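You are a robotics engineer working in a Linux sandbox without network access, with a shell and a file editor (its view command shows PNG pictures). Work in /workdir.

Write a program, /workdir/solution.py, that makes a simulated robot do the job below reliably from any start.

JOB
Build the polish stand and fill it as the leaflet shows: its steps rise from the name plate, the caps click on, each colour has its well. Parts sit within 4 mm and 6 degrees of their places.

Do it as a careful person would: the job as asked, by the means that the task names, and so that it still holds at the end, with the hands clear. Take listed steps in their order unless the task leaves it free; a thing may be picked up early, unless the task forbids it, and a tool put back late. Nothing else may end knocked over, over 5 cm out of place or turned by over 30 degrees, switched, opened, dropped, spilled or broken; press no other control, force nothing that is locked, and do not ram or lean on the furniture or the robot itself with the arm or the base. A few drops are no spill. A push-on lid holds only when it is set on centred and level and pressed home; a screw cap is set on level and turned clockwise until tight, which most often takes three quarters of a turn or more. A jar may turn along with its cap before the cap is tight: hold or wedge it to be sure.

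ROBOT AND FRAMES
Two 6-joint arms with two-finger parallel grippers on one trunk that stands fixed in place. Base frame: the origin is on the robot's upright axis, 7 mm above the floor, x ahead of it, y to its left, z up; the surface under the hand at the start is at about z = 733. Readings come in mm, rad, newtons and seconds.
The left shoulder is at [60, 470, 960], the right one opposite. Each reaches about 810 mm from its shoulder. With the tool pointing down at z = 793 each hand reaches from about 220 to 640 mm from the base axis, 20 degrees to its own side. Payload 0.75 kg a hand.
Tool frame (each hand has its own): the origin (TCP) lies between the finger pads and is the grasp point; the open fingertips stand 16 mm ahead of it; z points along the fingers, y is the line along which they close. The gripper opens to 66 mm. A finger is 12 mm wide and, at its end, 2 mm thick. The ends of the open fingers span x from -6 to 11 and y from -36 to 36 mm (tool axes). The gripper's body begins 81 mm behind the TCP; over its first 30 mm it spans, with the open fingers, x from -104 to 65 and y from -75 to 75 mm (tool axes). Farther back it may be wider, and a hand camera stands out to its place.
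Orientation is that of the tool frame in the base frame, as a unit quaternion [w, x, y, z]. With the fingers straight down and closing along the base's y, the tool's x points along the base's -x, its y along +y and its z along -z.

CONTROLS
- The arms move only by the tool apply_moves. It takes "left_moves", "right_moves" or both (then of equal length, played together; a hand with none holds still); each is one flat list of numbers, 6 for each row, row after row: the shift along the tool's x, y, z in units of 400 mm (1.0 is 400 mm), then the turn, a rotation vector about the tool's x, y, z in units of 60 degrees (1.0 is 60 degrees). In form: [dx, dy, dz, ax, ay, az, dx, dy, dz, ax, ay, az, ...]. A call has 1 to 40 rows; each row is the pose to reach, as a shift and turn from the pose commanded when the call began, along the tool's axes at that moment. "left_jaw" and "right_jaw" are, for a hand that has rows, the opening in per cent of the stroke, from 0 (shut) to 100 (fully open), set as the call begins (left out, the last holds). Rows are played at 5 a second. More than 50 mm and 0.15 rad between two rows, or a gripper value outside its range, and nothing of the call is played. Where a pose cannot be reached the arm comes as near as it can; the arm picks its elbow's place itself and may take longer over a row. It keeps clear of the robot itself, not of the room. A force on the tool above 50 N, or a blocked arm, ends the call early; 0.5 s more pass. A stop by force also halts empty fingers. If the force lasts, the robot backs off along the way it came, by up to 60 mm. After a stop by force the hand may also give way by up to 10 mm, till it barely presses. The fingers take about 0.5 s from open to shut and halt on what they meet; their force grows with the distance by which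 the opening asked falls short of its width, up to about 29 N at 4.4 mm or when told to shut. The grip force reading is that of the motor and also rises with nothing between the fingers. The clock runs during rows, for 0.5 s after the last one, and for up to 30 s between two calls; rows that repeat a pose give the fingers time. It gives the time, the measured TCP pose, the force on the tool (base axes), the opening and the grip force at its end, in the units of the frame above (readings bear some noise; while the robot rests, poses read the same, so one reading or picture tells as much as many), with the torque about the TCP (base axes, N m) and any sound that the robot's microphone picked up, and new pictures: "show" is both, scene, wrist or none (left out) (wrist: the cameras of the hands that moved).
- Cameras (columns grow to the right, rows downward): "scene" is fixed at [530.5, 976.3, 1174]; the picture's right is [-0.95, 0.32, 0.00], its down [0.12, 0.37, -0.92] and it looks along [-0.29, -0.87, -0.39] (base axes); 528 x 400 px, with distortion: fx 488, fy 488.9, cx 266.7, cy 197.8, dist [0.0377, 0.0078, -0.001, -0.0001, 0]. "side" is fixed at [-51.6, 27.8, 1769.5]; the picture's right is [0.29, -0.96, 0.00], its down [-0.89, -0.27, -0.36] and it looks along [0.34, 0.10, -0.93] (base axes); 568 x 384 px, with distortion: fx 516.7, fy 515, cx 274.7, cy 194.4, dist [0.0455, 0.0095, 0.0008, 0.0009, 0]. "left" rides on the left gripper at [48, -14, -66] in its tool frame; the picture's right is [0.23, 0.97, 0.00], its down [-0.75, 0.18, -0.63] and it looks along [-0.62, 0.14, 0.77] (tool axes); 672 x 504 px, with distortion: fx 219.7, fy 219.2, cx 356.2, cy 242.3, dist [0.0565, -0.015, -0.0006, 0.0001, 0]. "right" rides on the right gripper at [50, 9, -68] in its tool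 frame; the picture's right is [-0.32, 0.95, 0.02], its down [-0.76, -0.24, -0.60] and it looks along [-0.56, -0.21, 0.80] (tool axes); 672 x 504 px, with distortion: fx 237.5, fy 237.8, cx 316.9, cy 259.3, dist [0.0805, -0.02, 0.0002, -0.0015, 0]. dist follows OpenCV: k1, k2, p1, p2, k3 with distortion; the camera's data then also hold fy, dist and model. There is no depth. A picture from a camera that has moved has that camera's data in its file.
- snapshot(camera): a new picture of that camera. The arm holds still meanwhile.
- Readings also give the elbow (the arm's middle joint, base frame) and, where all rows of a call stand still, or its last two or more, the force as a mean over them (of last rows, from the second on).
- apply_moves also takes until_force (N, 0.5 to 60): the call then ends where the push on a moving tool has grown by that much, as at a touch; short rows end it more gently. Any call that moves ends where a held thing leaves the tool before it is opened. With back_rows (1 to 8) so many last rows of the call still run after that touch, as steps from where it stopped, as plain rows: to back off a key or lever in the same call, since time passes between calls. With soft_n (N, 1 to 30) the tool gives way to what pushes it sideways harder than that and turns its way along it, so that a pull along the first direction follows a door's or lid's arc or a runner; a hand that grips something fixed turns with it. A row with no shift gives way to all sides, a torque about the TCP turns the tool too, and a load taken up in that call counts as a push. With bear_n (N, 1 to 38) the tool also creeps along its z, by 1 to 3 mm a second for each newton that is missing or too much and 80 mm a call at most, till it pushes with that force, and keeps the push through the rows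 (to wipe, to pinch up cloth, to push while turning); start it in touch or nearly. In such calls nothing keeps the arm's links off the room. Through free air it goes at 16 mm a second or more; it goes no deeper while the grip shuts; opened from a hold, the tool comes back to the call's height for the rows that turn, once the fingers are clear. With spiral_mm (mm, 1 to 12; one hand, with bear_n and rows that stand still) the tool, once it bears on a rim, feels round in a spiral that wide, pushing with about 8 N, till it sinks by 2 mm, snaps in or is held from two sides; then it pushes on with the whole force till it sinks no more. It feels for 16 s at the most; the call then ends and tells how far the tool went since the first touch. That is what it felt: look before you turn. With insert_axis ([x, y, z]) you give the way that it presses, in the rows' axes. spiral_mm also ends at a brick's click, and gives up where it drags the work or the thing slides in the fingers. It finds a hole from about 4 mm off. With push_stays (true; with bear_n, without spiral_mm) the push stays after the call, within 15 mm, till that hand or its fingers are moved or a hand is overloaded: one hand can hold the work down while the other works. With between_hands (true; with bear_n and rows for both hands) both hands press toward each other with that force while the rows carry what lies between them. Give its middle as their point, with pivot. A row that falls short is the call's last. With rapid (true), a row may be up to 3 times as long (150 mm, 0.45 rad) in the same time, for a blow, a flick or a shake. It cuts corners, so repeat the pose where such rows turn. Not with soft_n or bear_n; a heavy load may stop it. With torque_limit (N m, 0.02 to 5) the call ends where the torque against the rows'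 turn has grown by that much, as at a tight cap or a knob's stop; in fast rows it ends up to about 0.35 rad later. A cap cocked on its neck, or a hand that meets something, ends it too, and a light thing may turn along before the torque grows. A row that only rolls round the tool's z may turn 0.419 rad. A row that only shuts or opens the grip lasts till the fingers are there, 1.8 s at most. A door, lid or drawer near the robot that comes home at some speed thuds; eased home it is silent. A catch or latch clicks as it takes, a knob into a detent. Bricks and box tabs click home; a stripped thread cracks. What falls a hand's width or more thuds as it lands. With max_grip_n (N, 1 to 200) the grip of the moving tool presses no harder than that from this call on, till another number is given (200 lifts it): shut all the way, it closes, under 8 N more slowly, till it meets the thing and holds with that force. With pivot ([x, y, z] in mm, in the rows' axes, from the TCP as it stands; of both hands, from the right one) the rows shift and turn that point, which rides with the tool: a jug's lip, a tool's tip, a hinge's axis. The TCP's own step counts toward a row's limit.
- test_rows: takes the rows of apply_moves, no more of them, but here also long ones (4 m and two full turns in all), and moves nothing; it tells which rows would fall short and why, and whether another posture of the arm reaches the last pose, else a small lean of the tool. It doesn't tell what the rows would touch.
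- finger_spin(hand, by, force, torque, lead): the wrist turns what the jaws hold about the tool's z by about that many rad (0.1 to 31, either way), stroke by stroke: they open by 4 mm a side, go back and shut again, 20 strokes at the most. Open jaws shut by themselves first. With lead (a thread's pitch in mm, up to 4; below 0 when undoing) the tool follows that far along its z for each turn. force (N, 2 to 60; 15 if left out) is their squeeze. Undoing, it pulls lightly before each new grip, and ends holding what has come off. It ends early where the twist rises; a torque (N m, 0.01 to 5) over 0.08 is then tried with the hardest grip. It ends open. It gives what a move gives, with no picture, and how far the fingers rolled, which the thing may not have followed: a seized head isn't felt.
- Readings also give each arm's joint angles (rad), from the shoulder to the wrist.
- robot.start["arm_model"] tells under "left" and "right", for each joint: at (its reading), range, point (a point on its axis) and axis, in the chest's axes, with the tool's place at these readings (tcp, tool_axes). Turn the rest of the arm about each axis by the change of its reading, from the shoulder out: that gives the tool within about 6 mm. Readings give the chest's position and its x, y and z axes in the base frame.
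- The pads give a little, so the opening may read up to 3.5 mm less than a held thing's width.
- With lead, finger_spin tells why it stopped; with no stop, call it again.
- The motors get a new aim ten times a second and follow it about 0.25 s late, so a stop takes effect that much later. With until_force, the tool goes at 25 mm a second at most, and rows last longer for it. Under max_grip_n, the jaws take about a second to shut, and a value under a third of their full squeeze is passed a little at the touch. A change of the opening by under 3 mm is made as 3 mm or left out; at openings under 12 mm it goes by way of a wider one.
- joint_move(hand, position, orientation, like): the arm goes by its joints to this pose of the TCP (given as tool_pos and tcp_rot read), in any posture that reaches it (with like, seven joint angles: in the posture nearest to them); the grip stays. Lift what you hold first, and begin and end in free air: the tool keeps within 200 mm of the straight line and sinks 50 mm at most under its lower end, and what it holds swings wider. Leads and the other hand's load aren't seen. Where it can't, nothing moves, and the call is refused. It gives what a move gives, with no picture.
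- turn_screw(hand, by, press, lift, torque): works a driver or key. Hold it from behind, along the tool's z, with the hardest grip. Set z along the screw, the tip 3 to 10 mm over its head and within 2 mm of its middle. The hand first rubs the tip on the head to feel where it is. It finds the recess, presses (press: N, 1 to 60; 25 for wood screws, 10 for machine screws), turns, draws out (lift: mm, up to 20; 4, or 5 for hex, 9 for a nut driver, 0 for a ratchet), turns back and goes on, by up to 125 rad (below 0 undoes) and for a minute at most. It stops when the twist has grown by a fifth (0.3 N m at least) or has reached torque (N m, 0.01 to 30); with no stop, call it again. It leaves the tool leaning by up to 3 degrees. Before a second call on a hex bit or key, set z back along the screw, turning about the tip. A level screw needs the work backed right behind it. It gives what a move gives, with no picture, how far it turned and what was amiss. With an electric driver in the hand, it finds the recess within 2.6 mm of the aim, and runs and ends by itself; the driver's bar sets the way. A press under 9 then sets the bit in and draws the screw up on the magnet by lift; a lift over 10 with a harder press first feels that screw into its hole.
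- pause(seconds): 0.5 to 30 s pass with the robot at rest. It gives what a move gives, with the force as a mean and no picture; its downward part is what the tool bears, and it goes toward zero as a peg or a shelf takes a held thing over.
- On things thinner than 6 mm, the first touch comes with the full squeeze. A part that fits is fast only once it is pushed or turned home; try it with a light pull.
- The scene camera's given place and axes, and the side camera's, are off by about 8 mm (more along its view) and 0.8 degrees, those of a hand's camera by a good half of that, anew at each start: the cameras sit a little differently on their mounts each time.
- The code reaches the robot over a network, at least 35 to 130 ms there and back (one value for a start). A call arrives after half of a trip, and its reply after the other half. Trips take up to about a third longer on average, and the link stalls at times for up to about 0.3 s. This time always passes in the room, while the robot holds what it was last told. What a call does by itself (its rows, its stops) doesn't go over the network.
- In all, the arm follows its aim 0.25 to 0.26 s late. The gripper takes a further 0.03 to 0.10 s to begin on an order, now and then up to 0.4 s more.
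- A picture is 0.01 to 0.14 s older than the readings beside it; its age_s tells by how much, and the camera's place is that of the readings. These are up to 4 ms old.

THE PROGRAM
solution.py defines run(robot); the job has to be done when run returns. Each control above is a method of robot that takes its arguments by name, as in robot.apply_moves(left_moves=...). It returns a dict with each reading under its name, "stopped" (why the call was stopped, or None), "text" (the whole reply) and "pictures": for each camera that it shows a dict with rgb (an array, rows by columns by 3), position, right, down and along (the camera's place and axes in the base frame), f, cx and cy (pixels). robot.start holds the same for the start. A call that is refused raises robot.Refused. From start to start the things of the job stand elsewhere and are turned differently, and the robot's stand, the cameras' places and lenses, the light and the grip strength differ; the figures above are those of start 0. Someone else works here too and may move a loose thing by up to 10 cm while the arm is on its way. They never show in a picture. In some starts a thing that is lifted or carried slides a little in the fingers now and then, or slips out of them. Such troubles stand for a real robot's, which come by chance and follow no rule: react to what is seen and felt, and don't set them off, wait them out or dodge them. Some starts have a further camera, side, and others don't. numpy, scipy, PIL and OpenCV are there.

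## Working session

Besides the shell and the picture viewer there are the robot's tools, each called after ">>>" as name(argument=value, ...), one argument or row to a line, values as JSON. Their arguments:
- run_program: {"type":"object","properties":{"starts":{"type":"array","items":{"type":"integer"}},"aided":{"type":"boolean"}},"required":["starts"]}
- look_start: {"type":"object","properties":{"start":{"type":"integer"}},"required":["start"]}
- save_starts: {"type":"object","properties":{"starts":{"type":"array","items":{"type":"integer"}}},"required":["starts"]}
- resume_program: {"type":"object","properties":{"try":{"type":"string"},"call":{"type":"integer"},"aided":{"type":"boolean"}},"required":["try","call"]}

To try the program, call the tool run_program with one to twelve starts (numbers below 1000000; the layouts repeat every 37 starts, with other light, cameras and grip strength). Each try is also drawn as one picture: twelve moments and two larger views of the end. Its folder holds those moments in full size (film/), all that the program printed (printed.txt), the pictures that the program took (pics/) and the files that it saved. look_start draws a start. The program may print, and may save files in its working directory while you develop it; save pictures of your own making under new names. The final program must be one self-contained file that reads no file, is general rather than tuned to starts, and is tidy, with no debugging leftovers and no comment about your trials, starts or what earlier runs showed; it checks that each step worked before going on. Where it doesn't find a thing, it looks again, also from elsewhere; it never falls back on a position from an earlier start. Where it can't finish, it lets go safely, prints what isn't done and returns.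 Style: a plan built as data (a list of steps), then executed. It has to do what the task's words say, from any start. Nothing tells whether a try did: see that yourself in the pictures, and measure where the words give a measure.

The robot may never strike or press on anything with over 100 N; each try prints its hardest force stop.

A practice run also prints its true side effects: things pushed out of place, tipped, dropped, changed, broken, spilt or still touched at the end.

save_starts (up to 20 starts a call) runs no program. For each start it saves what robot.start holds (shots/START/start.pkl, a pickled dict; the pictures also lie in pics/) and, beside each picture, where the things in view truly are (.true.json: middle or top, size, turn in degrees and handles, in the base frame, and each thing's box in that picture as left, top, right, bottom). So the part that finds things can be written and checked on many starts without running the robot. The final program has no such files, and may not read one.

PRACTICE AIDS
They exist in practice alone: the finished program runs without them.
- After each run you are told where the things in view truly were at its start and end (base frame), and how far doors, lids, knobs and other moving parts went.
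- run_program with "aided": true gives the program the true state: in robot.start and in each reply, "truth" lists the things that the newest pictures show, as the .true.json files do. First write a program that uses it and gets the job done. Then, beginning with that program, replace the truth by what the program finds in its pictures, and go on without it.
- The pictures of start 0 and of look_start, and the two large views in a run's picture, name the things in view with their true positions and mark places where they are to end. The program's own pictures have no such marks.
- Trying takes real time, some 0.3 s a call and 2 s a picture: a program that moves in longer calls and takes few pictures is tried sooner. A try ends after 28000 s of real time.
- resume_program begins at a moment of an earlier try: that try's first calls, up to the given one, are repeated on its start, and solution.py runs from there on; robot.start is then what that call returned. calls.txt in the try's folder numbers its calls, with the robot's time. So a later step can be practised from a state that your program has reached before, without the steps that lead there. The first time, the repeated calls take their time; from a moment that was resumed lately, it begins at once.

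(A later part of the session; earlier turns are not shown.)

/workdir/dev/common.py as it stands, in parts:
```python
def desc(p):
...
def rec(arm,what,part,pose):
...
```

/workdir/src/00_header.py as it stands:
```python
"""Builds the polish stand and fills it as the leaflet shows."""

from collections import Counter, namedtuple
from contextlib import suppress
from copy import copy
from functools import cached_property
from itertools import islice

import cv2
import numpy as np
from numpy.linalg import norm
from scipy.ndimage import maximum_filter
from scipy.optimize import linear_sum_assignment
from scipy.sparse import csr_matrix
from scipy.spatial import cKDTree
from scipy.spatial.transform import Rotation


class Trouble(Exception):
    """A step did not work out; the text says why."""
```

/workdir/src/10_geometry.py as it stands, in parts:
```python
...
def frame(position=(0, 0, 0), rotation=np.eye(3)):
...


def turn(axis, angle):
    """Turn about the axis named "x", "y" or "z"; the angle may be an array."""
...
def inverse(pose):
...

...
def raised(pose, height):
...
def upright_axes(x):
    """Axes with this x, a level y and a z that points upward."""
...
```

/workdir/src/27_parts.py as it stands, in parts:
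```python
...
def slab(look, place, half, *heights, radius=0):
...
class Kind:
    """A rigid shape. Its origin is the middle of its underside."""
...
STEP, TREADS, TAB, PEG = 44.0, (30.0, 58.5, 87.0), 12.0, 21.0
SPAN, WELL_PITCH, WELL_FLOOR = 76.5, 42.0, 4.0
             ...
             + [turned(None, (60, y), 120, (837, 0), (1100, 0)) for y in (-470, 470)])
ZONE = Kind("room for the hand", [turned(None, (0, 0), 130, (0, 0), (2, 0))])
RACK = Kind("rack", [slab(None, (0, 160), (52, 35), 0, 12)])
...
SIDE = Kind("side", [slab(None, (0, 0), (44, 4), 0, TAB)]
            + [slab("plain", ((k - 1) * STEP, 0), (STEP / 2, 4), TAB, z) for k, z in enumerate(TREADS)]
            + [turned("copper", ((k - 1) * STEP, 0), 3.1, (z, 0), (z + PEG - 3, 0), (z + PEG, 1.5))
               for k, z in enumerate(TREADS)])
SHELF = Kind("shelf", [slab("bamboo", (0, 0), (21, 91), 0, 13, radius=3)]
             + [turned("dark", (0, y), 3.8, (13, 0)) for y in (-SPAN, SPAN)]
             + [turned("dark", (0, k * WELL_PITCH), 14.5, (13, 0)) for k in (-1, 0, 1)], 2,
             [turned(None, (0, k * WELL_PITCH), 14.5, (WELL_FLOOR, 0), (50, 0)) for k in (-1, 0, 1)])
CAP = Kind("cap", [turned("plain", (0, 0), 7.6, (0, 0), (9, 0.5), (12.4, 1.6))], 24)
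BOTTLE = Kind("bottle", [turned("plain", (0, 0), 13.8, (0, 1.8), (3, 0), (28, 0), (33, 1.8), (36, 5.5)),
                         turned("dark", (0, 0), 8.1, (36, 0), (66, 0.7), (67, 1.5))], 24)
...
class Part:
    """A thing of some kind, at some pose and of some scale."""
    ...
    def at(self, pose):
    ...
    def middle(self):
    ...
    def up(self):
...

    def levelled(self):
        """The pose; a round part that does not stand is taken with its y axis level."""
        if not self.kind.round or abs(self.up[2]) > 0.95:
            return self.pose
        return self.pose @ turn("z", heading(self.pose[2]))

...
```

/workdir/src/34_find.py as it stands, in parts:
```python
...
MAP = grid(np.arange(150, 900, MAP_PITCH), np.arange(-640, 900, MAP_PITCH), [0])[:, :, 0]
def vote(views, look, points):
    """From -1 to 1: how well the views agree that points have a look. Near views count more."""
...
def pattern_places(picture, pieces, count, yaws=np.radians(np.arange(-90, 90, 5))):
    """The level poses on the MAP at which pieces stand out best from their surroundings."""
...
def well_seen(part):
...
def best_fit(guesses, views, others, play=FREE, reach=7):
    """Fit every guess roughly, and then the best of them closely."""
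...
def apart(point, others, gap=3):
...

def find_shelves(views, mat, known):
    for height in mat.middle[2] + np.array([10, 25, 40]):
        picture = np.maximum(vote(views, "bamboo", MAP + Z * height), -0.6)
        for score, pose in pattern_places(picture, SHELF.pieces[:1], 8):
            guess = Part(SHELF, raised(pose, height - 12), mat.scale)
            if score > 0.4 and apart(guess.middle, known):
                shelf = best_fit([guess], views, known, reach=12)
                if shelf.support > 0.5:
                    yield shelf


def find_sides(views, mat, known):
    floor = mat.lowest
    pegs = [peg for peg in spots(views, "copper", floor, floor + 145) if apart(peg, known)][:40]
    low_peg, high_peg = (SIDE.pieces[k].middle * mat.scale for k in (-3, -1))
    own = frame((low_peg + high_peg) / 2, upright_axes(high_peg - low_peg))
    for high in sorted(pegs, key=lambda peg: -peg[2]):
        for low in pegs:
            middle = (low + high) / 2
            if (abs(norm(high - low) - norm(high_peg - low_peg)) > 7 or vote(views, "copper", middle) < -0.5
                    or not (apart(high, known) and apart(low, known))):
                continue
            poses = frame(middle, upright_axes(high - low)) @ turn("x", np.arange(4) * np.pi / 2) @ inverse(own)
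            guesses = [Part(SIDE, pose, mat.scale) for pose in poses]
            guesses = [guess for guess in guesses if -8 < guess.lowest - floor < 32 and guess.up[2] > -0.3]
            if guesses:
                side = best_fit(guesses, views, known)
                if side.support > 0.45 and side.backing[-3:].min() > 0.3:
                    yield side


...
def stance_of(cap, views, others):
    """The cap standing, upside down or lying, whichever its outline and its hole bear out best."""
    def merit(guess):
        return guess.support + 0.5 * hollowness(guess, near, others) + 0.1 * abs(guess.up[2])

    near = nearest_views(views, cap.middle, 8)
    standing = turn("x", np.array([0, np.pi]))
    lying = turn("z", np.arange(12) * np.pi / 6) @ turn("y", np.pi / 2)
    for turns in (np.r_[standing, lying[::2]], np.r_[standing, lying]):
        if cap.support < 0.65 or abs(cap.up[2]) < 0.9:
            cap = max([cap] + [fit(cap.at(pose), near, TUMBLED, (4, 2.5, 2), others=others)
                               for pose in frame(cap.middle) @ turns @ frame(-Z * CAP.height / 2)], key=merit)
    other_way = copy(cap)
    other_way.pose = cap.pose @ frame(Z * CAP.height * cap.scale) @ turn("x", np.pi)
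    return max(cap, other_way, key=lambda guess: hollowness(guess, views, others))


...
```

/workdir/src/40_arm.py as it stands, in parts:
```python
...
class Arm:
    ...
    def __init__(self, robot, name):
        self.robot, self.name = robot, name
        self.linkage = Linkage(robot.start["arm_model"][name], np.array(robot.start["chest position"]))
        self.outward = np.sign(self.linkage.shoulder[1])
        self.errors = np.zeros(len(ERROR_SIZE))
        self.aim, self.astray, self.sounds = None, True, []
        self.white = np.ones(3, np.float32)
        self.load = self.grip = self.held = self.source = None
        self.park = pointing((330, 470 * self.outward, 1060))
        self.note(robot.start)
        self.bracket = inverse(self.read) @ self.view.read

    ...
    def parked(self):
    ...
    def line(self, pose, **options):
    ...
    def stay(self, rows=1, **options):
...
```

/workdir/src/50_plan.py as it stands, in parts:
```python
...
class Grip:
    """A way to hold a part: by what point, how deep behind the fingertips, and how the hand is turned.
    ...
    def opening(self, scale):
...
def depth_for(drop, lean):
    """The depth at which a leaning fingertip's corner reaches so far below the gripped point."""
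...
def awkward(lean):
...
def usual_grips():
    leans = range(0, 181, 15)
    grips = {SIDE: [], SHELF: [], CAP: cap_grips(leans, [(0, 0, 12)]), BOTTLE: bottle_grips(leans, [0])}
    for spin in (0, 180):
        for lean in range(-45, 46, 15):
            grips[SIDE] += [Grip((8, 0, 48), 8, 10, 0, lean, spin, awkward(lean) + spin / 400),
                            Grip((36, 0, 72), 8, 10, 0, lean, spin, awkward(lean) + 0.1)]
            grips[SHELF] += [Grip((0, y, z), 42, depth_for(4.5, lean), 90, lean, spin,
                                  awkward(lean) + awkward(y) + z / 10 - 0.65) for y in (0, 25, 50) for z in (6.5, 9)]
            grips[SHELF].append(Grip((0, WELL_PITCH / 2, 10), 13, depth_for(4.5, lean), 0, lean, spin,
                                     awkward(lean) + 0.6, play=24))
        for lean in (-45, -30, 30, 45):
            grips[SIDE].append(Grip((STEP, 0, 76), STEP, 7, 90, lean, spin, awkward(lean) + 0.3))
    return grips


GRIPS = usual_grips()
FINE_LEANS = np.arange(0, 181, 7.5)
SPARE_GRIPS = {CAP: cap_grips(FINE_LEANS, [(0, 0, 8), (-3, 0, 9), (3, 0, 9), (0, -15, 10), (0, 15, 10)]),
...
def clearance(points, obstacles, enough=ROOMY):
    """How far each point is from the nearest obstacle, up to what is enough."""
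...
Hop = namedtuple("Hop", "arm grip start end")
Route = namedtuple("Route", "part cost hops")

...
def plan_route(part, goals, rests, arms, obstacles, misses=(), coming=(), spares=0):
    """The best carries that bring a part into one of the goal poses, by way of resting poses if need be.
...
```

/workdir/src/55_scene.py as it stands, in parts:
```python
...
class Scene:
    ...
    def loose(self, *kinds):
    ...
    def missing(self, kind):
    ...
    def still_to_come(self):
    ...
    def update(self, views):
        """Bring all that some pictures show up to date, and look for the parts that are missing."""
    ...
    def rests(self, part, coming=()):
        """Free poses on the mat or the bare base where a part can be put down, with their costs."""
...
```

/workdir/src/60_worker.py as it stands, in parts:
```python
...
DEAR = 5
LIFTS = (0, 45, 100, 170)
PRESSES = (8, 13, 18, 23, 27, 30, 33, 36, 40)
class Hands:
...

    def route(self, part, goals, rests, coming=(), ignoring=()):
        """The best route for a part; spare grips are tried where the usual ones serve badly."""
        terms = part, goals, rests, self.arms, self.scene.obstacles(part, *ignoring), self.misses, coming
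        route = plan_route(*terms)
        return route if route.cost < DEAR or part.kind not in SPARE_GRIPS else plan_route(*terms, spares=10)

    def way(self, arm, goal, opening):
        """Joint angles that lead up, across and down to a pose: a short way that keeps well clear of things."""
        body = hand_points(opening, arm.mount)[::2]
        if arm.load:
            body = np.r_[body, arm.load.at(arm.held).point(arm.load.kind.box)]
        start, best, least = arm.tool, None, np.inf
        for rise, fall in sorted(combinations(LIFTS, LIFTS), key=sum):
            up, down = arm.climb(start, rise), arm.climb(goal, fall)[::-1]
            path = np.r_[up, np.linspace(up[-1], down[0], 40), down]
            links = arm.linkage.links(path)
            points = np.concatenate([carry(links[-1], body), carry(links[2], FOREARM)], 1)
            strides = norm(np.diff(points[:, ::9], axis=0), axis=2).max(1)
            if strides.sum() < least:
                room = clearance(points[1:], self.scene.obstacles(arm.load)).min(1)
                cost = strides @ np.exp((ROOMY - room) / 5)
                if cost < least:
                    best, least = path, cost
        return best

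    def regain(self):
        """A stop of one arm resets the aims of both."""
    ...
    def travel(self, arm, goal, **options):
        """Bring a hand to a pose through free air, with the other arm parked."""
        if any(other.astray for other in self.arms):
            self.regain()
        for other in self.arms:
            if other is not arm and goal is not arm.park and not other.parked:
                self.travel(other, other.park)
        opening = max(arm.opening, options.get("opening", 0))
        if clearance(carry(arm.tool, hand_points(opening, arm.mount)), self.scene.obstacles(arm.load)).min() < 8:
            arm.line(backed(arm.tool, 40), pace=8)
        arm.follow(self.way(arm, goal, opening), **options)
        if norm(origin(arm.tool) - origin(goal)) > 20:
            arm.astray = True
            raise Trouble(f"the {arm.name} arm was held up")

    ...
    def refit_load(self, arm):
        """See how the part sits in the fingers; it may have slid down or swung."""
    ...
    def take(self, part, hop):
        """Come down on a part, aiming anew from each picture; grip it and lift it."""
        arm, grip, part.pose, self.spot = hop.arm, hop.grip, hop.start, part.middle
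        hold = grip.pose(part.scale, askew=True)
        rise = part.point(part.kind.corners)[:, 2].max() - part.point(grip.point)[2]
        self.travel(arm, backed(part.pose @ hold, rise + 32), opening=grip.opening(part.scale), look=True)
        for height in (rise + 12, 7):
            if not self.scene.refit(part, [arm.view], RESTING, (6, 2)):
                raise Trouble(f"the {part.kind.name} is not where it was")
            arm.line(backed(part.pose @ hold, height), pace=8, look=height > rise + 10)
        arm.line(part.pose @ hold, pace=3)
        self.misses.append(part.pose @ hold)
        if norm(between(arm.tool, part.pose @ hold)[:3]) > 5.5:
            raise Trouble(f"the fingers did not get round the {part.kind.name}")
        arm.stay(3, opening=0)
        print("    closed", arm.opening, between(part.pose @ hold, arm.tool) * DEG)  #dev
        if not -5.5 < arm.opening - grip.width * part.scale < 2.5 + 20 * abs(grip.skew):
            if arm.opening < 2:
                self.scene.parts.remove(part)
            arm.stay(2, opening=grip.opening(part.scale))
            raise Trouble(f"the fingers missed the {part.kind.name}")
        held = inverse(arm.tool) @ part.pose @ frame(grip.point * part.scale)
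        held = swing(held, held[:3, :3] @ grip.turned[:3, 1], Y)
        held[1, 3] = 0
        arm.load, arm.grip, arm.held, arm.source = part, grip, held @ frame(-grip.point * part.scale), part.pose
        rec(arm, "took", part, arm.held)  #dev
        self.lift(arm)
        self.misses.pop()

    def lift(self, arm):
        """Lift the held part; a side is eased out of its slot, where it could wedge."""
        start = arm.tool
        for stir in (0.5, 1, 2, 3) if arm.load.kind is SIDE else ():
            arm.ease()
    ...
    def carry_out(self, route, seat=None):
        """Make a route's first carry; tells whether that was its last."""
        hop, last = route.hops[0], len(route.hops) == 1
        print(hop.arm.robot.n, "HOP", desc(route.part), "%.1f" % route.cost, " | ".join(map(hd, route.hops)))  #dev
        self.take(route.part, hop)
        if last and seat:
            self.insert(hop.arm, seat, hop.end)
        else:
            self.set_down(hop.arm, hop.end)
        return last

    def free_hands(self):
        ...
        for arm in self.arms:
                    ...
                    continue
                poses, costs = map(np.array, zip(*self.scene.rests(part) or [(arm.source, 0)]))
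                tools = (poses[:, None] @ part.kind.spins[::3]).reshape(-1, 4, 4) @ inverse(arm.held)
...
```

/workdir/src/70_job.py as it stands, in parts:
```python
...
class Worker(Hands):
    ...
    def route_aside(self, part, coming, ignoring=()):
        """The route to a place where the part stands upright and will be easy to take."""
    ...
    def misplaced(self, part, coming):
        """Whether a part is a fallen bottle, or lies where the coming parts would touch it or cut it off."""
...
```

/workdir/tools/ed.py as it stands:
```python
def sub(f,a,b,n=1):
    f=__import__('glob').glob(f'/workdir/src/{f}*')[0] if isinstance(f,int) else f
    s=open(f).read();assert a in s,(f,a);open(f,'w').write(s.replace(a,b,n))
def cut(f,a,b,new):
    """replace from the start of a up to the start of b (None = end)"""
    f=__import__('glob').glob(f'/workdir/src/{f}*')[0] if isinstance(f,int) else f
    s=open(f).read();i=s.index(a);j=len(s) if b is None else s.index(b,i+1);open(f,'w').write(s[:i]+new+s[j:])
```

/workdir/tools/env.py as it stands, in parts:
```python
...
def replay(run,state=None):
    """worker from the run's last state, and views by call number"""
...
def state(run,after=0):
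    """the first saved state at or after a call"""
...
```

```bash
cd /workdir && ./py - <<'E'
from ed import *
cut(34,'def find_shelves(','def find_sides(','''def level_shelf_places(views, mat):
    for height in mat.middle[2] + np.array([10, 25, 40]):
        picture = np.maximum(vote(views, "bamboo", MAP + Z * height), -0.6)
        for score, pose in pattern_places(picture, SHELF.pieces[:1], 8):
            if score > 0.4:
                yield [raised(pose, height - 12)]


def leaning_shelf_places(views, mat, known):
    """Poses all round the long axis of each heap of points in space that look like bamboo."""
    layers = (MAP[::2, ::2] + Z * (mat.lowest + height) for height in range(6, 190, 8))
    points = np.concatenate([layer[vote(views, "bamboo", layer) > 0.6] for layer in layers])
    points = points[clearance(points, known) > 4]
    tree = cKDTree(points)
    labels = connected_components(tree.sparse_distance_matrix(tree, 12))[1]
    for label, size in Counter(labels).most_common(3):
        if size > 30:
            heap = points[labels == label]
            along = frame(heap.mean(0), upright_axes(np.linalg.eigh(np.cov(heap.T))[1][:, -1])) @ turn("z", np.pi / 2)
            yield along @ turn("y", np.arange(12) * np.pi / 6) @ frame(-Z * SHELF.height / 2)


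def find_shelves(views, mat, known):
    """Each shelf is taken with that face up which the wells in sight bear out best."""
    for poses in chain(level_shelf_places(views, mat), leaning_shelf_places(views, mat, known)):
        guesses = [Part(SHELF, pose, mat.scale) for pose in poses]
        if apart(guesses[0].middle, known):
            shelf = best_fit(guesses, views, known, reach=12)
            shelf = max((best_fit([guess], views, known) for guess in (shelf, shelf.overturned())),
                        key=lambda guess: (guess.support - 0.25) * guess.seen)
            if shelf.support > 0.5:
                yield shelf


''')
sub(34,'''    other_way = copy(cap)
    other_way.pose = cap.pose @ frame(Z * CAP.height * cap.scale) @ turn("x", np.pi)
    return max(cap, other_way, key''','''    return max(cap, cap.overturned(), key''')
sub(27,'''    def levelled(self):
''','''    def overturned(self):
        part = copy(self)
        part.pose = self.pose @ frame(Z * self.kind.height * self.scale) @ turn("x", np.pi)
        return part

    def levelled(self):
''')
sub('/workdir/src/00_header.py','import islice','import chain, islice')
sub('/workdir/src/00_header.py','from scipy.spatial import cKDTree','from scipy.sparse.csgraph import connected_components\nfrom scipy.spatial import cKDTree')
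E
cat > tools/t_shelf.py <<'E'
from env import *
ims=[]
for run in sys.argv[1:]:
    w,V,C=replay(run,state(run,0));views=[V[i] for i in sorted(V) if i<=44];sc=w.scene
    T=[t for t in C[0][2]['truth'] if 'shelf' in t['name']];t0=time.time();known=list(sc.fixtures);out=[]
    for s in find_shelves(views,sc.mat,known):
        if not apart(s.middle,known):continue
        t=min(T,key=lambda t:norm(t['centre']-s.middle));e=norm(t['centre']-s.middle);tilt=np.degrees(np.arccos(s.up[2]))
        if e>6 or abs(tilt-t['tilt'])>3 or s.support<.65 or tilt>30:out.append('e%.0f t%.0f/%d s%.2f n%d'%(e,tilt,t['tilt'],s.support,s.seen))
        else:out.append('ok')
        if well_seen(s):known.append(s)
    print(run,'; '.join(out),'%.0fs'%(time.time()-t0))
E
./py tools/t_shelf.py 030_start42 030_start79 030_start227 024_start116 $(cd runs; ls -d 020_* 023_*)
```

```text
030_start42 ok; ok; e3 t120/120 s0.80 n561 7s
030_start79 ok; ok; e3 t136/136 s0.79 n542 7s
030_start227 ok; ok; e3 t124/124 s0.64 n560 7s
024_start116 ok; ok; e3 t180/180 s0.81 n586 7s
020_start0 ok; ok; ok 8s
020_start12 e7 t2/0 s0.81 n1134; ok; e6 t1/0 s0.86 n1212 6s
020_start13 e7 t0/0 s0.85 n1244; e6 t0/0 s0.86 n1226; e6 t1/0 s0.84 n1135 8s
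020_start14 ok; ok; ok 9s
020_start19 ok; ok; ok 7s
020_start2 ok; ok; ok 9s
020_start27 ok; ok; ok 9s
020_start3 ok; ok; ok 8s
020_start30 ok; e6 t23/23 s0.76 n1110; ok 7s
020_start5 ok; ok; ok 8s
020_start8 ok; ok; ok 7s
023_start23 e6 t5/5 s0.77 n806; ok; ok 8s
023_start26 ok; ok; e7 t0/0 s0.85 n1246 8s
023_start28 ok; ok; ok 10s
023_start32 ok; e2 t1/0 s0.61 n1281; e1 t1/0 s0.64 n1279 8s
023_start33 ok; ok; ok 8s
023_start34 ok; ok; ok 9s
023_start35 ok; ok; e10 t2/0 s0.80 n1109 7s
023_start36 e9 t0/0 s0.78 n1235; e8 t0/0 s0.83 n1305; e8 t1/0 s0.76 n1379 8s
023_start38 ok; ok; ok 7s
023_start43 e7 t1/0 s0.74 n1087; ok; ok 7s
023_start52 ok; ok; ok 7s
023_start59 ok; ok; ok 9s
```

```bash
cd /workdir && ./py - <<'E'
from ed import *
sub(27,'''ZONE = Kind(''','''HAND = Kind("hand", [slab(None, (4, 0), (10, 30), -6, 16), slab(None, (2, 0), (20, 42), -30, -6),
                     slab(None, (0, 0), (28, 48), -72, -30), slab(None, (0, 0), (25, 75), -98, -72),
                     slab(None, (-16, 0), (88, 26), -135, -60), slab(None, (0, 0), (35, 35), -230, -98)])
ZONE = Kind(''')
sub(50,'''            grips[SIDE].append(Grip((STEP, 0, 76), STEP, 7, 90, lean, spin, awkward(lean) + 0.3))
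''','''            grips[SIDE].append(Grip((STEP, 0, 76), STEP, 7, 90, lean, spin, awkward(lean) + 0.3))
        for lean in (30, 45, 60):
            grips[SHELF] += [Grip((0, y, 5), 42, depth_for(5, lean), 90, 180 - lean, spin, awkward(y - 15))
                             for y in (0, 15, 40)]
            grips[SHELF].append(Grip((-10, WELL_PITCH / 2, 6.5), 13, 8, lean, 90, spin + 90, 0.3))
''')
open('src/50_plan.py','a').write('''

def plan_handover(part, goals, rests, arms, obstacles, misses, coming, place):
    """The best route on which one hand holds a shelf out on end at a place, and the other takes it by its top."""
    best = Route(part, np.inf, [])
    for pose in frame(place) @ turn("z", np.arange(12) * np.pi / 6) @ turn("x", np.pi / 2):
        first = plan_route(part, [(pose, 0)], [], arms, obstacles, misses)
        if first.cost + 1 < best.cost:
            hop = first.hops[0]
            giver = Part(HAND, hop.end @ hop.grip.pose(part.scale))
            second = plan_route(part.at(hop.end), goals, rests, [arm for arm in arms if arm is not hop.arm],
                                obstacles + [giver], misses, coming)
            if first.cost + second.cost < best.cost:
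                best = Route(part, first.cost + second.cost, first.hops + second.hops, True)
    return best
''')
sub(50,'Route = namedtuple("Route", "part cost hops")','Route = namedtuple("Route", "part cost hops handover", defaults=[False])')
sub(60,'''        """The best route for a part; spare grips are tried where the usual ones serve badly."""
        terms = part, goals, rests, self.arms, self.scene.obstacles(part, *ignoring), self.misses, coming
        route = plan_route(*terms)
''','''        """The best route for a part; spare grips are tried where the usual ones serve badly."""
        terms = part, goals, rests, self.arms, self.scene.obstacles(part, *ignoring), self.misses, coming
        route = plan_route(*terms)
        if part.kind is SHELF and not route.hops:
            return plan_handover(*terms, MEETING + Z * self.scene.mat.lowest)
''')
sub(60,'''LIFTS = (''','''MEETING = np.array([380, 0, 245])
LIFTS = (''')
sub(60,'''        start, best, least = arm.tool, None, np.inf
''','''        start, best, least = arm.tool, None, np.inf
        obstacles = self.scene.obstacles(arm.load) + [Part(HAND, self.partner(arm).tool)]
''')
sub(60,'clearance(points[1:], self.scene.obstacles(arm.load))','clearance(points[1:], obstacles)')
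sub(60,'''    def route(self, part''','''    def partner(self, arm):
        return self.arms[arm is self.arms[0]]

    def route(self, part''')
sub(60,'''with the other arm parked."""''','''with the other one parked unless it holds something out."""''')
sub(60,'''        if any(other.astray for other in self.arms):
            self.regain()
        for other in self.arms:
            if other is not arm and goal is not arm.park and not other.parked:
                self.travel(other, other.park)
''','''        other = self.partner(arm)
        if arm.astray or other.astray:
            self.regain()
        if not (goal is arm.park or other.parked or other.load):
            self.travel(other, other.park)
''')
sub(60,'''        rec(arm, "took", part, arm.held)  #dev
        self.lift(arm)
''','''        rec(arm, "took", part, arm.held)  #dev
        giver = self.partner(arm)
        if giver.load is part:
            giver.load, arm.refuge = None, hop.end
            giver.stay(3, opening=giver.grip.opening(part.scale))
            giver.line(giver.tool @ frame(-60 * Z), pace=10)
        self.lift(arm)
''')
sub(60,'''        """Make a route's first carry; tells whether that was its last."""
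        hop, last = route.hops[0], len(route.hops) == 1
''','''        """Follow a route till the part is let go; tells whether that was at its end."""
        hop, part = route.hops[0], route.part
''')
sub(60,'''        self.take(route.part, hop)
''','''        self.take(part, hop)
        if route.handover:
            self.travel(hop.arm, hop.end @ inverse(hop.arm.held), look=True)
            self.refit_load(hop.arm)
            error, hop = part.pose @ inverse(hop.end), route.hops[1]
            self.take(part, hop._replace(start=error @ hop.start))
        last = hop is route.hops[-1]
''')
sub(60,'zip(*self.scene.rests(part) or [(arm.source, 0)])','zip(*self.scene.rests(part), (arm.source, 9))')
E
sed -i 's/arm\.source/arm.refuge/g' src/60_worker.py; sed -i 's/self\.source/self.refuge/' src/40_arm.py; grep -n "refuge" src/*.py | cut -c1-150; ./py - <<'E'
from env import *
for run in '030_start42 030_start79 030_start227 024_start116 024_start44'.split():
    w,V,C=replay(run,state(run,0));views=[V[i] for i in sorted(V) if i<=44];sc=w.scene
    sc.parts=[];sc.update(views);coming=sc.still_to_come();print(run,[sc.missing(k) for k in GRIPS])
    for p in sc.loose(BOTTLE,CAP,SHELF):
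        if w.misplaced(p,coming):
            t=time.time();r=w.route_aside(p,coming);print('  ',desc(p),'%.1f'%r.cost,' | '.join(map(hd,r.hops)),'%.1fs'%(time.time()-t))
E
```

```text
src/40_arm.py:22:        self.load = self.grip = self.held = self.refuge = None
src/60_worker.py:127:        arm.load, arm.grip, arm.held, arm.refuge = part, grip, held @ frame(-grip.point * part.scale), part.pose
src/60_worker.py:131:            giver.load, arm.refuge = None, hop.end
src/60_worker.py:307:                poses, costs = map(np.array, zip(*self.scene.rests(part), (arm.refuge, 9)))
    stand [ 0.04  0.06 -0.03 -0.05 -0.01  0.03] 0.92 587
030_start42 [0, 0, 0, 0]
   bottle [601.  171.1 756.3] yaw -126.5 tilt 91.8 s 0.970 sup 0.85 n 351 4.0 l g[ 0  0 17] w28 t28>30 [470 490 767]L | l g[ 0  0 51] w16 t45>45 [298 368 755] 1.0s
    stand [-0.02  0.11 -0.06 -0.   -0.05  0.03] 0.90 541
030_start79 [0, 0, 0, 0]
   bottle [590.7 139.  756.7] yaw -109.2 tilt 90.4 s 0.971 sup 0.84 n 362 4.1 l g[ 0  0 17] w28 t30>30 [422 534 767]L | l g[ 0  0 51] w16 t45>45 [298 368 754] 1.2s
    stand [ 0.08 -0.08  0.2  -0.05 -0.09  0.03] 0.87 558
030_start227 [0, 0, 0, 0]
   bottle [601.9 123.3 756.7] yaw -64.0 tilt 89.9 s 0.970 sup 0.83 n 313 4.3 l g[ 0  0 17] w28 t30>30 [490 490 767]L | l g[ 0  0 17] w28 t45>45 [409 489 754] 1.0s
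    stand [-0.06  0.05  0.13 -0.05  0.03  0.02] 0.87 615
024_start116 [0, 0, 0, 0]
   bottle [586.  157.6 756.2] yaw -163.0 tilt 91.9 s 0.972 sup 0.74 n 415 3.9 l g[ 0  0 17] w28 t28>30 [471 490 767]L | l g[ 0  0 51] w16 t45>45 [298 368 755] 0.9s
   shelf [580.1 329.3 750.5] yaw 13.9 tilt 179.9 s 0.972 sup 0.81 n 586 inf  1.9s
    stand [-0.15 -0.17  0.21  0.04 -0.01 -0.02] 0.92 571
024_start44 [0, 0, 0, 0]
   bottle [627.3  13.  785.5] yaw 1.4 tilt 0.1 s 1.035 sup 0.71 n 471 2.5 l g[ 0  0 51] w16 t45>45 [589 386 751] 0.2s
   bottle [688.9  89.3 769.1] yaw 5.8 tilt 60.8 s 1.035 sup 0.80 n 310 5.0 l g[ 0  0 17] w28 t46>15 [585 352 765]L | l g[ 0  0 50] w16 t30>60 [589 386 751] 1.6s
   bottle [ 470.1 -278.2  755.1] yaw -6.8 tilt 89.9 s 1.035 sup 0.77 n 321 2.0 r g[ 0  0 51] w16 t45>45 [ 507 -167  751] 0.2s
```

```bash
cd /workdir && wc -l src/* && cat src/50_plan.py
```

```text
    21 src/00_header.py
   111 src/10_geometry.py
    58 src/20_linkage.py
    46 src/25_shapes.py
   138 src/27_parts.py
   198 src/30_views.py
   121 src/32_fit.py
   303 src/34_find.py
    48 src/36_chart.py
   166 src/40_arm.py
   217 src/50_plan.py
   178 src/55_scene.py
   313 src/60_worker.py
   243 src/70_job.py
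  2161 total
# ---------------------------------------------------------------- planning grips and ways

ROOMY = 30.0


class Grip:
    """A way to hold a part: by what point, how deep behind the fingertips, and how the hand is turned.

    With a skew the open fingers come down askew, and turn the part into line as they close.
    """

    def __init__(self, point, width, depth, yaw, lean, spin, cost, play=12, skew=0):
        self.point, self.width, self.cost = np.array(point, float), width, cost + abs(skew) / 20
        self.play, self.skew = play, np.radians(skew)
        self.pad = FINGERTIPS - depth * Z
        self.turned = pointing((0, 0, 0), yaw, lean, spin)

    def pose(self, scale, askew=False):
        """The tool's pose in the part's axes."""
        return frame(self.point * scale) @ turn("x", self.skew * askew) @ self.turned @ frame(-self.pad)

    def opening(self, scale):
        return self.width * scale + self.play


def depth_for(drop, lean):
    """The depth at which a leaning fingertip's corner reaches so far below the gripped point."""
    lean = np.radians(abs((lean + 45) % 90 - 45))
    return (drop - 6 * np.sin(lean)) / np.cos(lean)


def awkward(lean):
    return 0.3 * (lean / 45) ** 2


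def cap_grips(leans, ways):
    """Grips with each lean and each (offset from the axis, skew, play). Slanting fingers reach past the axis."""
    return [Grip((offset + 2 * np.sin(np.radians(2 * lean)) ** 2, 0, 6.2), 15.2, depth_for(4.7, lean), 0, lean, spin,
                 awkward((lean + 45) % 90 - 45) + abs(offset) / 6, play, skew)
            for spin, lean in combinations((0, 180), leans) for offset, skew, play in ways
            if not offset or abs(lean - 90) > (30 if offset > 0 else 55)]


def bottle_grips(leans, skews):
    grips = []
    for spin, lean, skew in combinations((0, 180), leans, skews):
        rest = {"yaw": 0, "lean": lean, "spin": spin, "play": 12 + abs(skew) / 3, "skew": skew}
        if lean <= 120:
            grips.append(Grip((0, 0, 55 - lean / 12), 15.5, 9, cost=awkward(min(lean, 45)), **rest))
        if 35 <= lean <= 150:
            grips += [Grip((0, 0, 17), 27.5, depth_for(drop, lean), cost=cost, **rest)
                      for drop, cost in ((9, 0.3), (5, 0.5)) if not (skew and drop > 5)]
    return grips


def usual_grips():
    leans = range(0, 181, 15)
    grips = {SIDE: [], SHELF: [], CAP: cap_grips(leans, [(0, 0, 12)]), BOTTLE: bottle_grips(leans, [0])}
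    for spin in (0, 180):
        for lean in range(-45, 46, 15):
            grips[SIDE] += [Grip((8, 0, 48), 8, 10, 0, lean, spin, awkward(lean) + spin / 400),
                            Grip((36, 0, 72), 8, 10, 0, lean, spin, awkward(lean) + 0.1)]
            grips[SHELF] += [Grip((0, y, z), 42, depth_for(4.5, lean), 90, lean, spin,
                                  awkward(lean) + awkward(y) + z / 10 - 0.65) for y in (0, 25, 50) for z in (6.5, 9)]
            grips[SHELF].append(Grip((0, WELL_PITCH / 2, 10), 13, depth_for(4.5, lean), 0, lean, spin,
                                     awkward(lean) + 0.6, play=24))
        for lean in (-45, -30, 30, 45):
            grips[SIDE].append(Grip((STEP, 0, 76), STEP, 7, 90, lean, spin, awkward(lean) + 0.3))
        for lean in (30, 45, 60):
            grips[SHELF] += [Grip((0, y, 5), 42, depth_for(5, lean), 90, 180 - lean, spin, awkward(y - 15))
                             for y in (0, 15, 40)]
            grips[SHELF].append(Grip((-10, WELL_PITCH / 2, 6.5), 13, 8, lean, 90, spin + 90, 0.3))
    return grips


GRIPS = usual_grips()
FINE_LEANS = np.arange(0, 181, 7.5)
SPARE_GRIPS = {CAP: cap_grips(FINE_LEANS, [(0, 0, 8), (-3, 0, 9), (3, 0, 9), (0, -15, 10), (0, 15, 10)]),
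               BOTTLE: bottle_grips(FINE_LEANS, (0, -15, 15, -30, 30))}


def clearance(points, obstacles, enough=ROOMY):
    """How far each point is from the nearest obstacle, up to what is enough."""
    flat = points.reshape(-1, 3)
    x, y, z = flat.T.copy()
    gaps = np.full(len(flat), float(enough))
    for obstacle in obstacles:
        corners = obstacle.point(obstacle.kind.corners)
        low, high = corners.min(0) - enough, corners.max(0) + enough
        near = np.flatnonzero((z < high[2]) & (y > low[1]) & (y < high[1]) & (x > low[0]) & (x < high[0]))
        if len(near):
            gaps[near] = np.minimum(gaps[near], obstacle.distance(flat[near]))
    return gaps.reshape(points.shape[:-1])


def strain(arm, tools):
    """The cost of tool poses for the joints; infinite where they, or a short lift, are out of reach."""
    slack = np.min([arm.linkage.slack(arm.motor_angles(arm.linkage.angles(raised(tools, lift))))
                    for lift in (0, 30)], 0)
    return np.where(slack > 0, 4 * np.maximum(0.42 - slack, 0) ** 2, np.inf)


def tightness(arm, tools, opening, obstacles):
    """The cost of coming down to tool poses among obstacles; infinite where the arm would touch."""
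    hand = hand_points(opening, arm.mount)
    wanted = np.interp(hand[:, 2], (-72, -10), (14, 5))
    points = carry(backed(tools, [0, 18, 40]), hand) + np.outer(hand[:, 2] > 0, 4 * Z)
    forearm = carry(arm.linkage.links(arm.linkage.angles(tools))[2], FOREARM)
    gaps = clearance(points, obstacles, 14).min(0)
    room = np.minimum((gaps / wanted).min(1), clearance(forearm, obstacles, 20).min(1) / 10 - 1)
    fits = (gaps > np.interp(hand[:, 2], (-60, -15), (3.5, -1))).all(1) & (room > -0.4)
    return np.where(fits, 3 * np.maximum(1 - room, 0) ** 2 + 8 * np.maximum(0.25 - room, 0), np.inf)


def easiest(arms, tools, opening, obstacles, costs=0):
    """The arm and the one of some tool poses that suit best; None if none will do."""
    totals = np.array([strain(arm, tools) + costs + 0.3 * arm.parked for arm in arms])
    for arm, row in zip(arms, totals):
        if np.isfinite(row).any():
            row[np.isfinite(row)] += tightness(arm, tools[np.isfinite(row)], opening, obstacles)
    arm, tool = np.unravel_index(totals.argmin(), totals.shape)
    return (arms[arm], tools[tool]) if np.isfinite(totals.min()) else None


# One carry: the part is gripped in the pose `start` and let go in the pose `end`.
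Hop = namedtuple("Hop", "arm grip start end")
Route = namedtuple("Route", "part cost hops handover", defaults=[False])


def cheapest_route(costs, tolls, goals):
    """The cost, and pose and grip numbers by turns, of the way from pose 0 to one of the goals."""
    totals = np.r_[0, np.full(len(costs) - 1, np.inf)]
    routes = [[0]] * len(costs)
    for _ in range(4):
        holding = totals[:, None] + costs
        sources = holding.argmin(0)
        arriving = holding.min(0) + costs + tolls[:, None]
        routes = [routes[sources[grip]] + [grip, pose] if arriving[pose, grip] < totals[pose] else routes[pose]
                  for pose, grip in enumerate(arriving.argmin(1))]
        totals = np.minimum(totals, arriving.min(1))
    goal = min(goals, key=lambda pose: totals[pose], default=None)
    return (np.inf, []) if goal is None or np.isinf(totals[goal]) else (totals[goal], routes[goal])


def doubt(tools, misses):
    """The cost of tool poses for being like those that have failed before."""
    return sum(np.exp(-norm((tools - miss) * [2, 2, 2, 0.05], axis=(1, 2)) ** 2) for miss in misses)


def grip_costs(part, arm, grip, tools, misses):
    """The cost of some tool poses of a grip, room aside."""
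    costs = np.full(tools.shape[:-2], np.inf)
    sound = (tools[..., 2, 2] < -0.2) & (abs(tools[..., 2, 1]) < 0.52)
    hand = hand_points(grip.opening(part.scale), arm.mount)
    hand = carry(part.pose @ grip.pose(part.scale, True), hand[hand[:, 2] < 5])
    if sound.any() and part.distance(hand, part.kind.hollows).min() > 3.4:
        tools = tools[sound]
        costs[sound] = (grip.cost + strain(arm, tools) + doubt(tools, misses)
                        + 2 * tools[:, 2, 1] ** 2 + 0.3 * (1 + tools[:, 2, 2]))
    return costs


def spare_holds(part, arms, obstacles, misses):
    """The arms and spare grips that can take a part from where it is, the better ones first."""
    offers = []
    for arm in arms:
        for grip in SPARE_GRIPS.get(part.kind, ()):
            if not (grip.skew and part.kind is BOTTLE and part.up[2] > 0.9):
                tools = part.levelled() @ part.kind.spins @ grip.pose(part.scale, True)
                offers.append((grip_costs(part, arm, grip, tools, misses), tools, arm, grip))
    for costs, tools, arm, grip in sorted(offers, key=lambda offer: offer[0].min()):
        if np.isfinite(costs.min()) and easiest([arm], tools, grip.opening(part.scale), obstacles, costs):
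            yield arm, grip


def plan_route(part, goals, rests, arms, obstacles, misses=(), coming=(), spares=0):
    """The best carries that bring a part into one of the goal poses, by way of resting poses if need be.

    Goals and rests are (pose, cost); at these the coming obstacles count too. Room for the hand
    is checked only for grips that a best route uses.
    """
    stations = [(part.levelled(), 0)] + goals + rests
    poses = np.array([pose for pose, _ in stations])[:, None] @ part.kind.spins
    tolls = 1.0 + np.array([cost for _, cost in stations])
    holds = [(arm, grip) for arm in arms for grip in GRIPS[part.kind]]
    holds += islice(spare_holds(part, arms, obstacles, misses), spares)
    first = np.arange(len(poses))[:, None] == 0
    costs = np.stack([grip_costs(part, arm, grip, poses @ grip.pose(part.scale, first), misses)
                      for arm, grip in holds], 1)
    checked = set()
    while True:
        total, route = cheapest_route(costs.min(2), tolls, range(1, 1 + len(goals)))
        hops = list(zip(route[::2], route[1::2], route[2::2]))
        uses = {(pose, hold) for start, hold, end in hops for pose in (start, end)}
        if uses <= checked:
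            return Route(part, total, [Hop(*holds[hold], *(poses[k, costs[k, hold].argmin()] for k in (start, end)))
                                       for start, hold, end in hops])
        for pose, hold in uses - checked:
            (arm, grip), spins = holds[hold], np.isfinite(costs[pose, hold])
            costs[pose, hold, spins] += tightness(arm, poses[pose, spins] @ grip.pose(part.scale, pose == 0),
                                                  grip.opening(part.scale), obstacles + list(coming) * bool(pose))
        checked |= uses


def plan_handover(part, goals, rests, arms, obstacles, misses, coming, place):
    """The best route on which one hand holds a shelf out on end at a place, and the other takes it by its top."""
    best = Route(part, np.inf, [])
    for pose in frame(place) @ turn("z", np.arange(12) * np.pi / 6) @ turn("x", np.pi / 2):
        first = plan_route(part, [(pose, 0)], [], arms, obstacles, misses)
        if first.cost + 1 < best.cost:
            hop = first.hops[0]
            giver = Part(HAND, hop.end @ hop.grip.pose(part.scale))
            second = plan_route(part.at(hop.end), goals, rests, [arm for arm in arms if arm is not hop.arm],
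                                obstacles + [giver], misses, coming)
            if first.cost + second.cost < best.cost:
                best = Route(part, first.cost + second.cost, first.hops + second.hops, True)
    return best
```

```bash
cd /workdir && cat src/27_parts.py && cat src/00_header.py
```

```text
# ---------------------------------------------------------------- the parts, at their nominal size

class Piece:
    """A convex prism with rounded corners; its profile lists (height, inset) from the bottom up.

    With one level only it is a mark on another piece. `look` tells how it stands out in a picture.
    """

    def __init__(self, look, place, half, radius, profile):
        self.look, self.radius, self.solid = look, radius, len(profile) > 1
        bottom, top = profile[0][0], profile[-1][0]
        self.middle, self.half = np.r_[place, (bottom + top) / 2], np.r_[half, (top - bottom) / 2]
        count = 32 if radius else 4
        way = turn("z", (np.arange(count) + 0.5) * 2 * np.pi / count)[:, :2, 0]
        core = place + np.sign(way) * (self.half[:2] - radius)
        self.corners = np.concatenate([np.c_[core + way * (radius - inset), np.full(count, z)]
                                       for z, inset in profile])

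    def distance(self, points):
        return prism_distance(points - self.middle, self.half, self.radius)

    def shifted(self, step):
        piece = copy(self)
        piece.middle, piece.corners = self.middle + step, self.corners + step
        return piece


def slab(look, place, half, *heights, radius=0):
    return Piece(look, place, half, radius, [(z, 0) for z in heights])


def turned(look, place, radius, *profile):
    return Piece(look, place, (radius, radius), radius, profile)


class Kind:
    """A rigid shape. Its origin is the middle of its underside."""

    def __init__(self, name, pieces, ways_round=1, hollows=()):
        self.name, self.pieces, self.hollows, self.round = name, pieces, hollows, ways_round > 2
        self.spins = turn("z", np.arange(ways_round) * 2 * np.pi / ways_round)
        self.solids = [piece for piece in pieces if piece.solid]
        self.corners = np.concatenate([piece.corners for piece in pieces])
        self.height = self.corners[:, 2].max()
        self.extent = norm(self.corners - Z * self.height / 2, axis=1).max()

    @cached_property
    def box(self):
        return box_points(*zip(self.corners.min(0), self.corners.max(0)), 15)


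def basin_kind(place, half):
    return Kind("basin", [slab(None, place, half + 4, -20, 86, radius=30), slab("plain", place, half, 86, radius=30)])


STEP, TREADS, TAB, PEG = 44.0, (30.0, 58.5, 87.0), 12.0, 21.0
SPAN, WELL_PITCH, WELL_FLOOR = 76.5, 42.0, 4.0

BASE = Kind("base", [slab(None, (0, 0), (71.8, 94.4), 0, 15, radius=8),
                     slab("light", (0, 0), (71.8, 94.4), 15, radius=8)]
            + [slab("dark", (0, y), (43.5, 4.3), 15) for y in (-SPAN, SPAN)])
MAT = Kind("mat", [slab(None, (-28.5, 0), (131.5, 325), -10, 0)])
TABLE = Kind("table", [slab(None, (0, 0), (900, 1200), -300, -10)])
TRUNK = Kind("trunk", [slab(None, (0, 0), (180, 590), 775, 837), slab(None, (-60, 0), (100, 590), 837, 1500)]
             + [turned(None, (60, y), 120, (837, 0), (1100, 0)) for y in (-470, 470)])
HAND = Kind("hand", [slab(None, (4, 0), (10, 30), -6, 16), slab(None, (2, 0), (20, 42), -30, -6),
                     slab(None, (0, 0), (28, 48), -72, -30), slab(None, (0, 0), (25, 75), -98, -72),
                     slab(None, (-16, 0), (88, 26), -135, -60), slab(None, (0, 0), (35, 35), -230, -98)])
ZONE = Kind("room for the hand", [turned(None, (0, 0), 130, (0, 0), (2, 0))])
RACK = Kind("rack", [slab(None, (0, 160), (52, 35), 0, 12)])
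BASIN = basin_kind(np.zeros(2), np.array([167.0, 130.0]))
SIDE = Kind("side", [slab(None, (0, 0), (44, 4), 0, TAB)]
            + [slab("plain", ((k - 1) * STEP, 0), (STEP / 2, 4), TAB, z) for k, z in enumerate(TREADS)]
            + [turned("copper", ((k - 1) * STEP, 0), 3.1, (z, 0), (z + PEG - 3, 0), (z + PEG, 1.5))
               for k, z in enumerate(TREADS)])
SHELF = Kind("shelf", [slab("bamboo", (0, 0), (21, 91), 0, 13, radius=3)]
             + [turned("dark", (0, y), 3.8, (13, 0)) for y in (-SPAN, SPAN)]
             + [turned("dark", (0, k * WELL_PITCH), 14.5, (13, 0)) for k in (-1, 0, 1)], 2,
             [turned(None, (0, k * WELL_PITCH), 14.5, (WELL_FLOOR, 0), (50, 0)) for k in (-1, 0, 1)])
CAP = Kind("cap", [turned("plain", (0, 0), 7.6, (0, 0), (9, 0.5), (12.4, 1.6))], 24)
BOTTLE = Kind("bottle", [turned("plain", (0, 0), 13.8, (0, 1.8), (3, 0), (28, 0), (33, 1.8), (36, 5.5)),
                         turned("dark", (0, 0), 8.1, (36, 0), (66, 0.7), (67, 1.5))], 24)

CHART = np.array([135.0, -105.0])
RINGS = [CHART + (20.2 * column, 21.2 * row) for row in (1, 0, -1) for column in (-1, 0, 1)]
LEAFLET = Kind("leaflet", [slab(None, (0, 0), (211, 153), -25, 0), slab("dark", CHART, (45.7, 34.8), 0, radius=4)]
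               + [turned("dark", ring, 3.3, (0, 0)) for ring in RINGS])


class Part:
    """A thing of some kind, at some pose and of some scale."""

    def __init__(self, kind, pose, scale=1.0):
        self.kind, self.pose, self.scale = kind, pose, scale
        self.support, self.seen, self.backing = 0.0, 0, np.zeros(len(kind.pieces))
        self.tint = np.full(3, np.nan)

    def at(self, pose):
        return Part(self.kind, pose, self.scale)

    def point(self, local):
        return carry(self.pose, np.multiply(local, self.scale))

    def local(self, points):
        return (points - origin(self.pose)) @ self.pose[:3, :3] / self.scale

    @property
    def middle(self):
        return self.point(Z * self.kind.height / 2)

    @property
    def up(self):
        return self.pose[:3, 2]

    @property
    def lowest(self):
        return self.point(self.kind.corners)[:, 2].min()

    def overturned(self):
        part = copy(self)
        part.pose = self.pose @ frame(Z * self.kind.height * self.scale) @ turn("x", np.pi)
        return part

    def levelled(self):
        """The pose; a round part that does not stand is taken with its y axis level."""
        if not self.kind.round or abs(self.up[2]) > 0.95:
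            return self.pose
        return self.pose @ turn("z", heading(self.pose[2]))

    def sits_at(self, pose, shift, angle):
        turned_by = (angle_between(self.up, pose[:3, 2]) if self.kind.round else
                     norm(between(pose @ self.kind.spins, self.pose)[:, 3:], axis=1).min())
        return norm(self.middle - self.at(pose).middle) < shift and turned_by < angle

    def distance(self, points, hollows=()):
        local = self.local(points)
        solid = np.min([piece.distance(local) for piece in self.kind.solids], 0)
        return self.scale * np.max([solid] + [-piece.distance(local) for piece in hollows], 0)
"""Builds the polish stand and fills it as the leaflet shows."""

from collections import Counter, namedtuple
from contextlib import suppress
from copy import copy
from functools import cached_property
from itertools import chain, islice

import cv2
import numpy as np
from numpy.linalg import norm
from scipy.ndimage import maximum_filter
from scipy.optimize import linear_sum_assignment
from scipy.sparse import csr_matrix
from scipy.sparse.csgraph import connected_components
from scipy.spatial import cKDTree
from scipy.spatial.transform import Rotation


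class Trouble(Exception):
    """A step did not work out; the text says why."""
```

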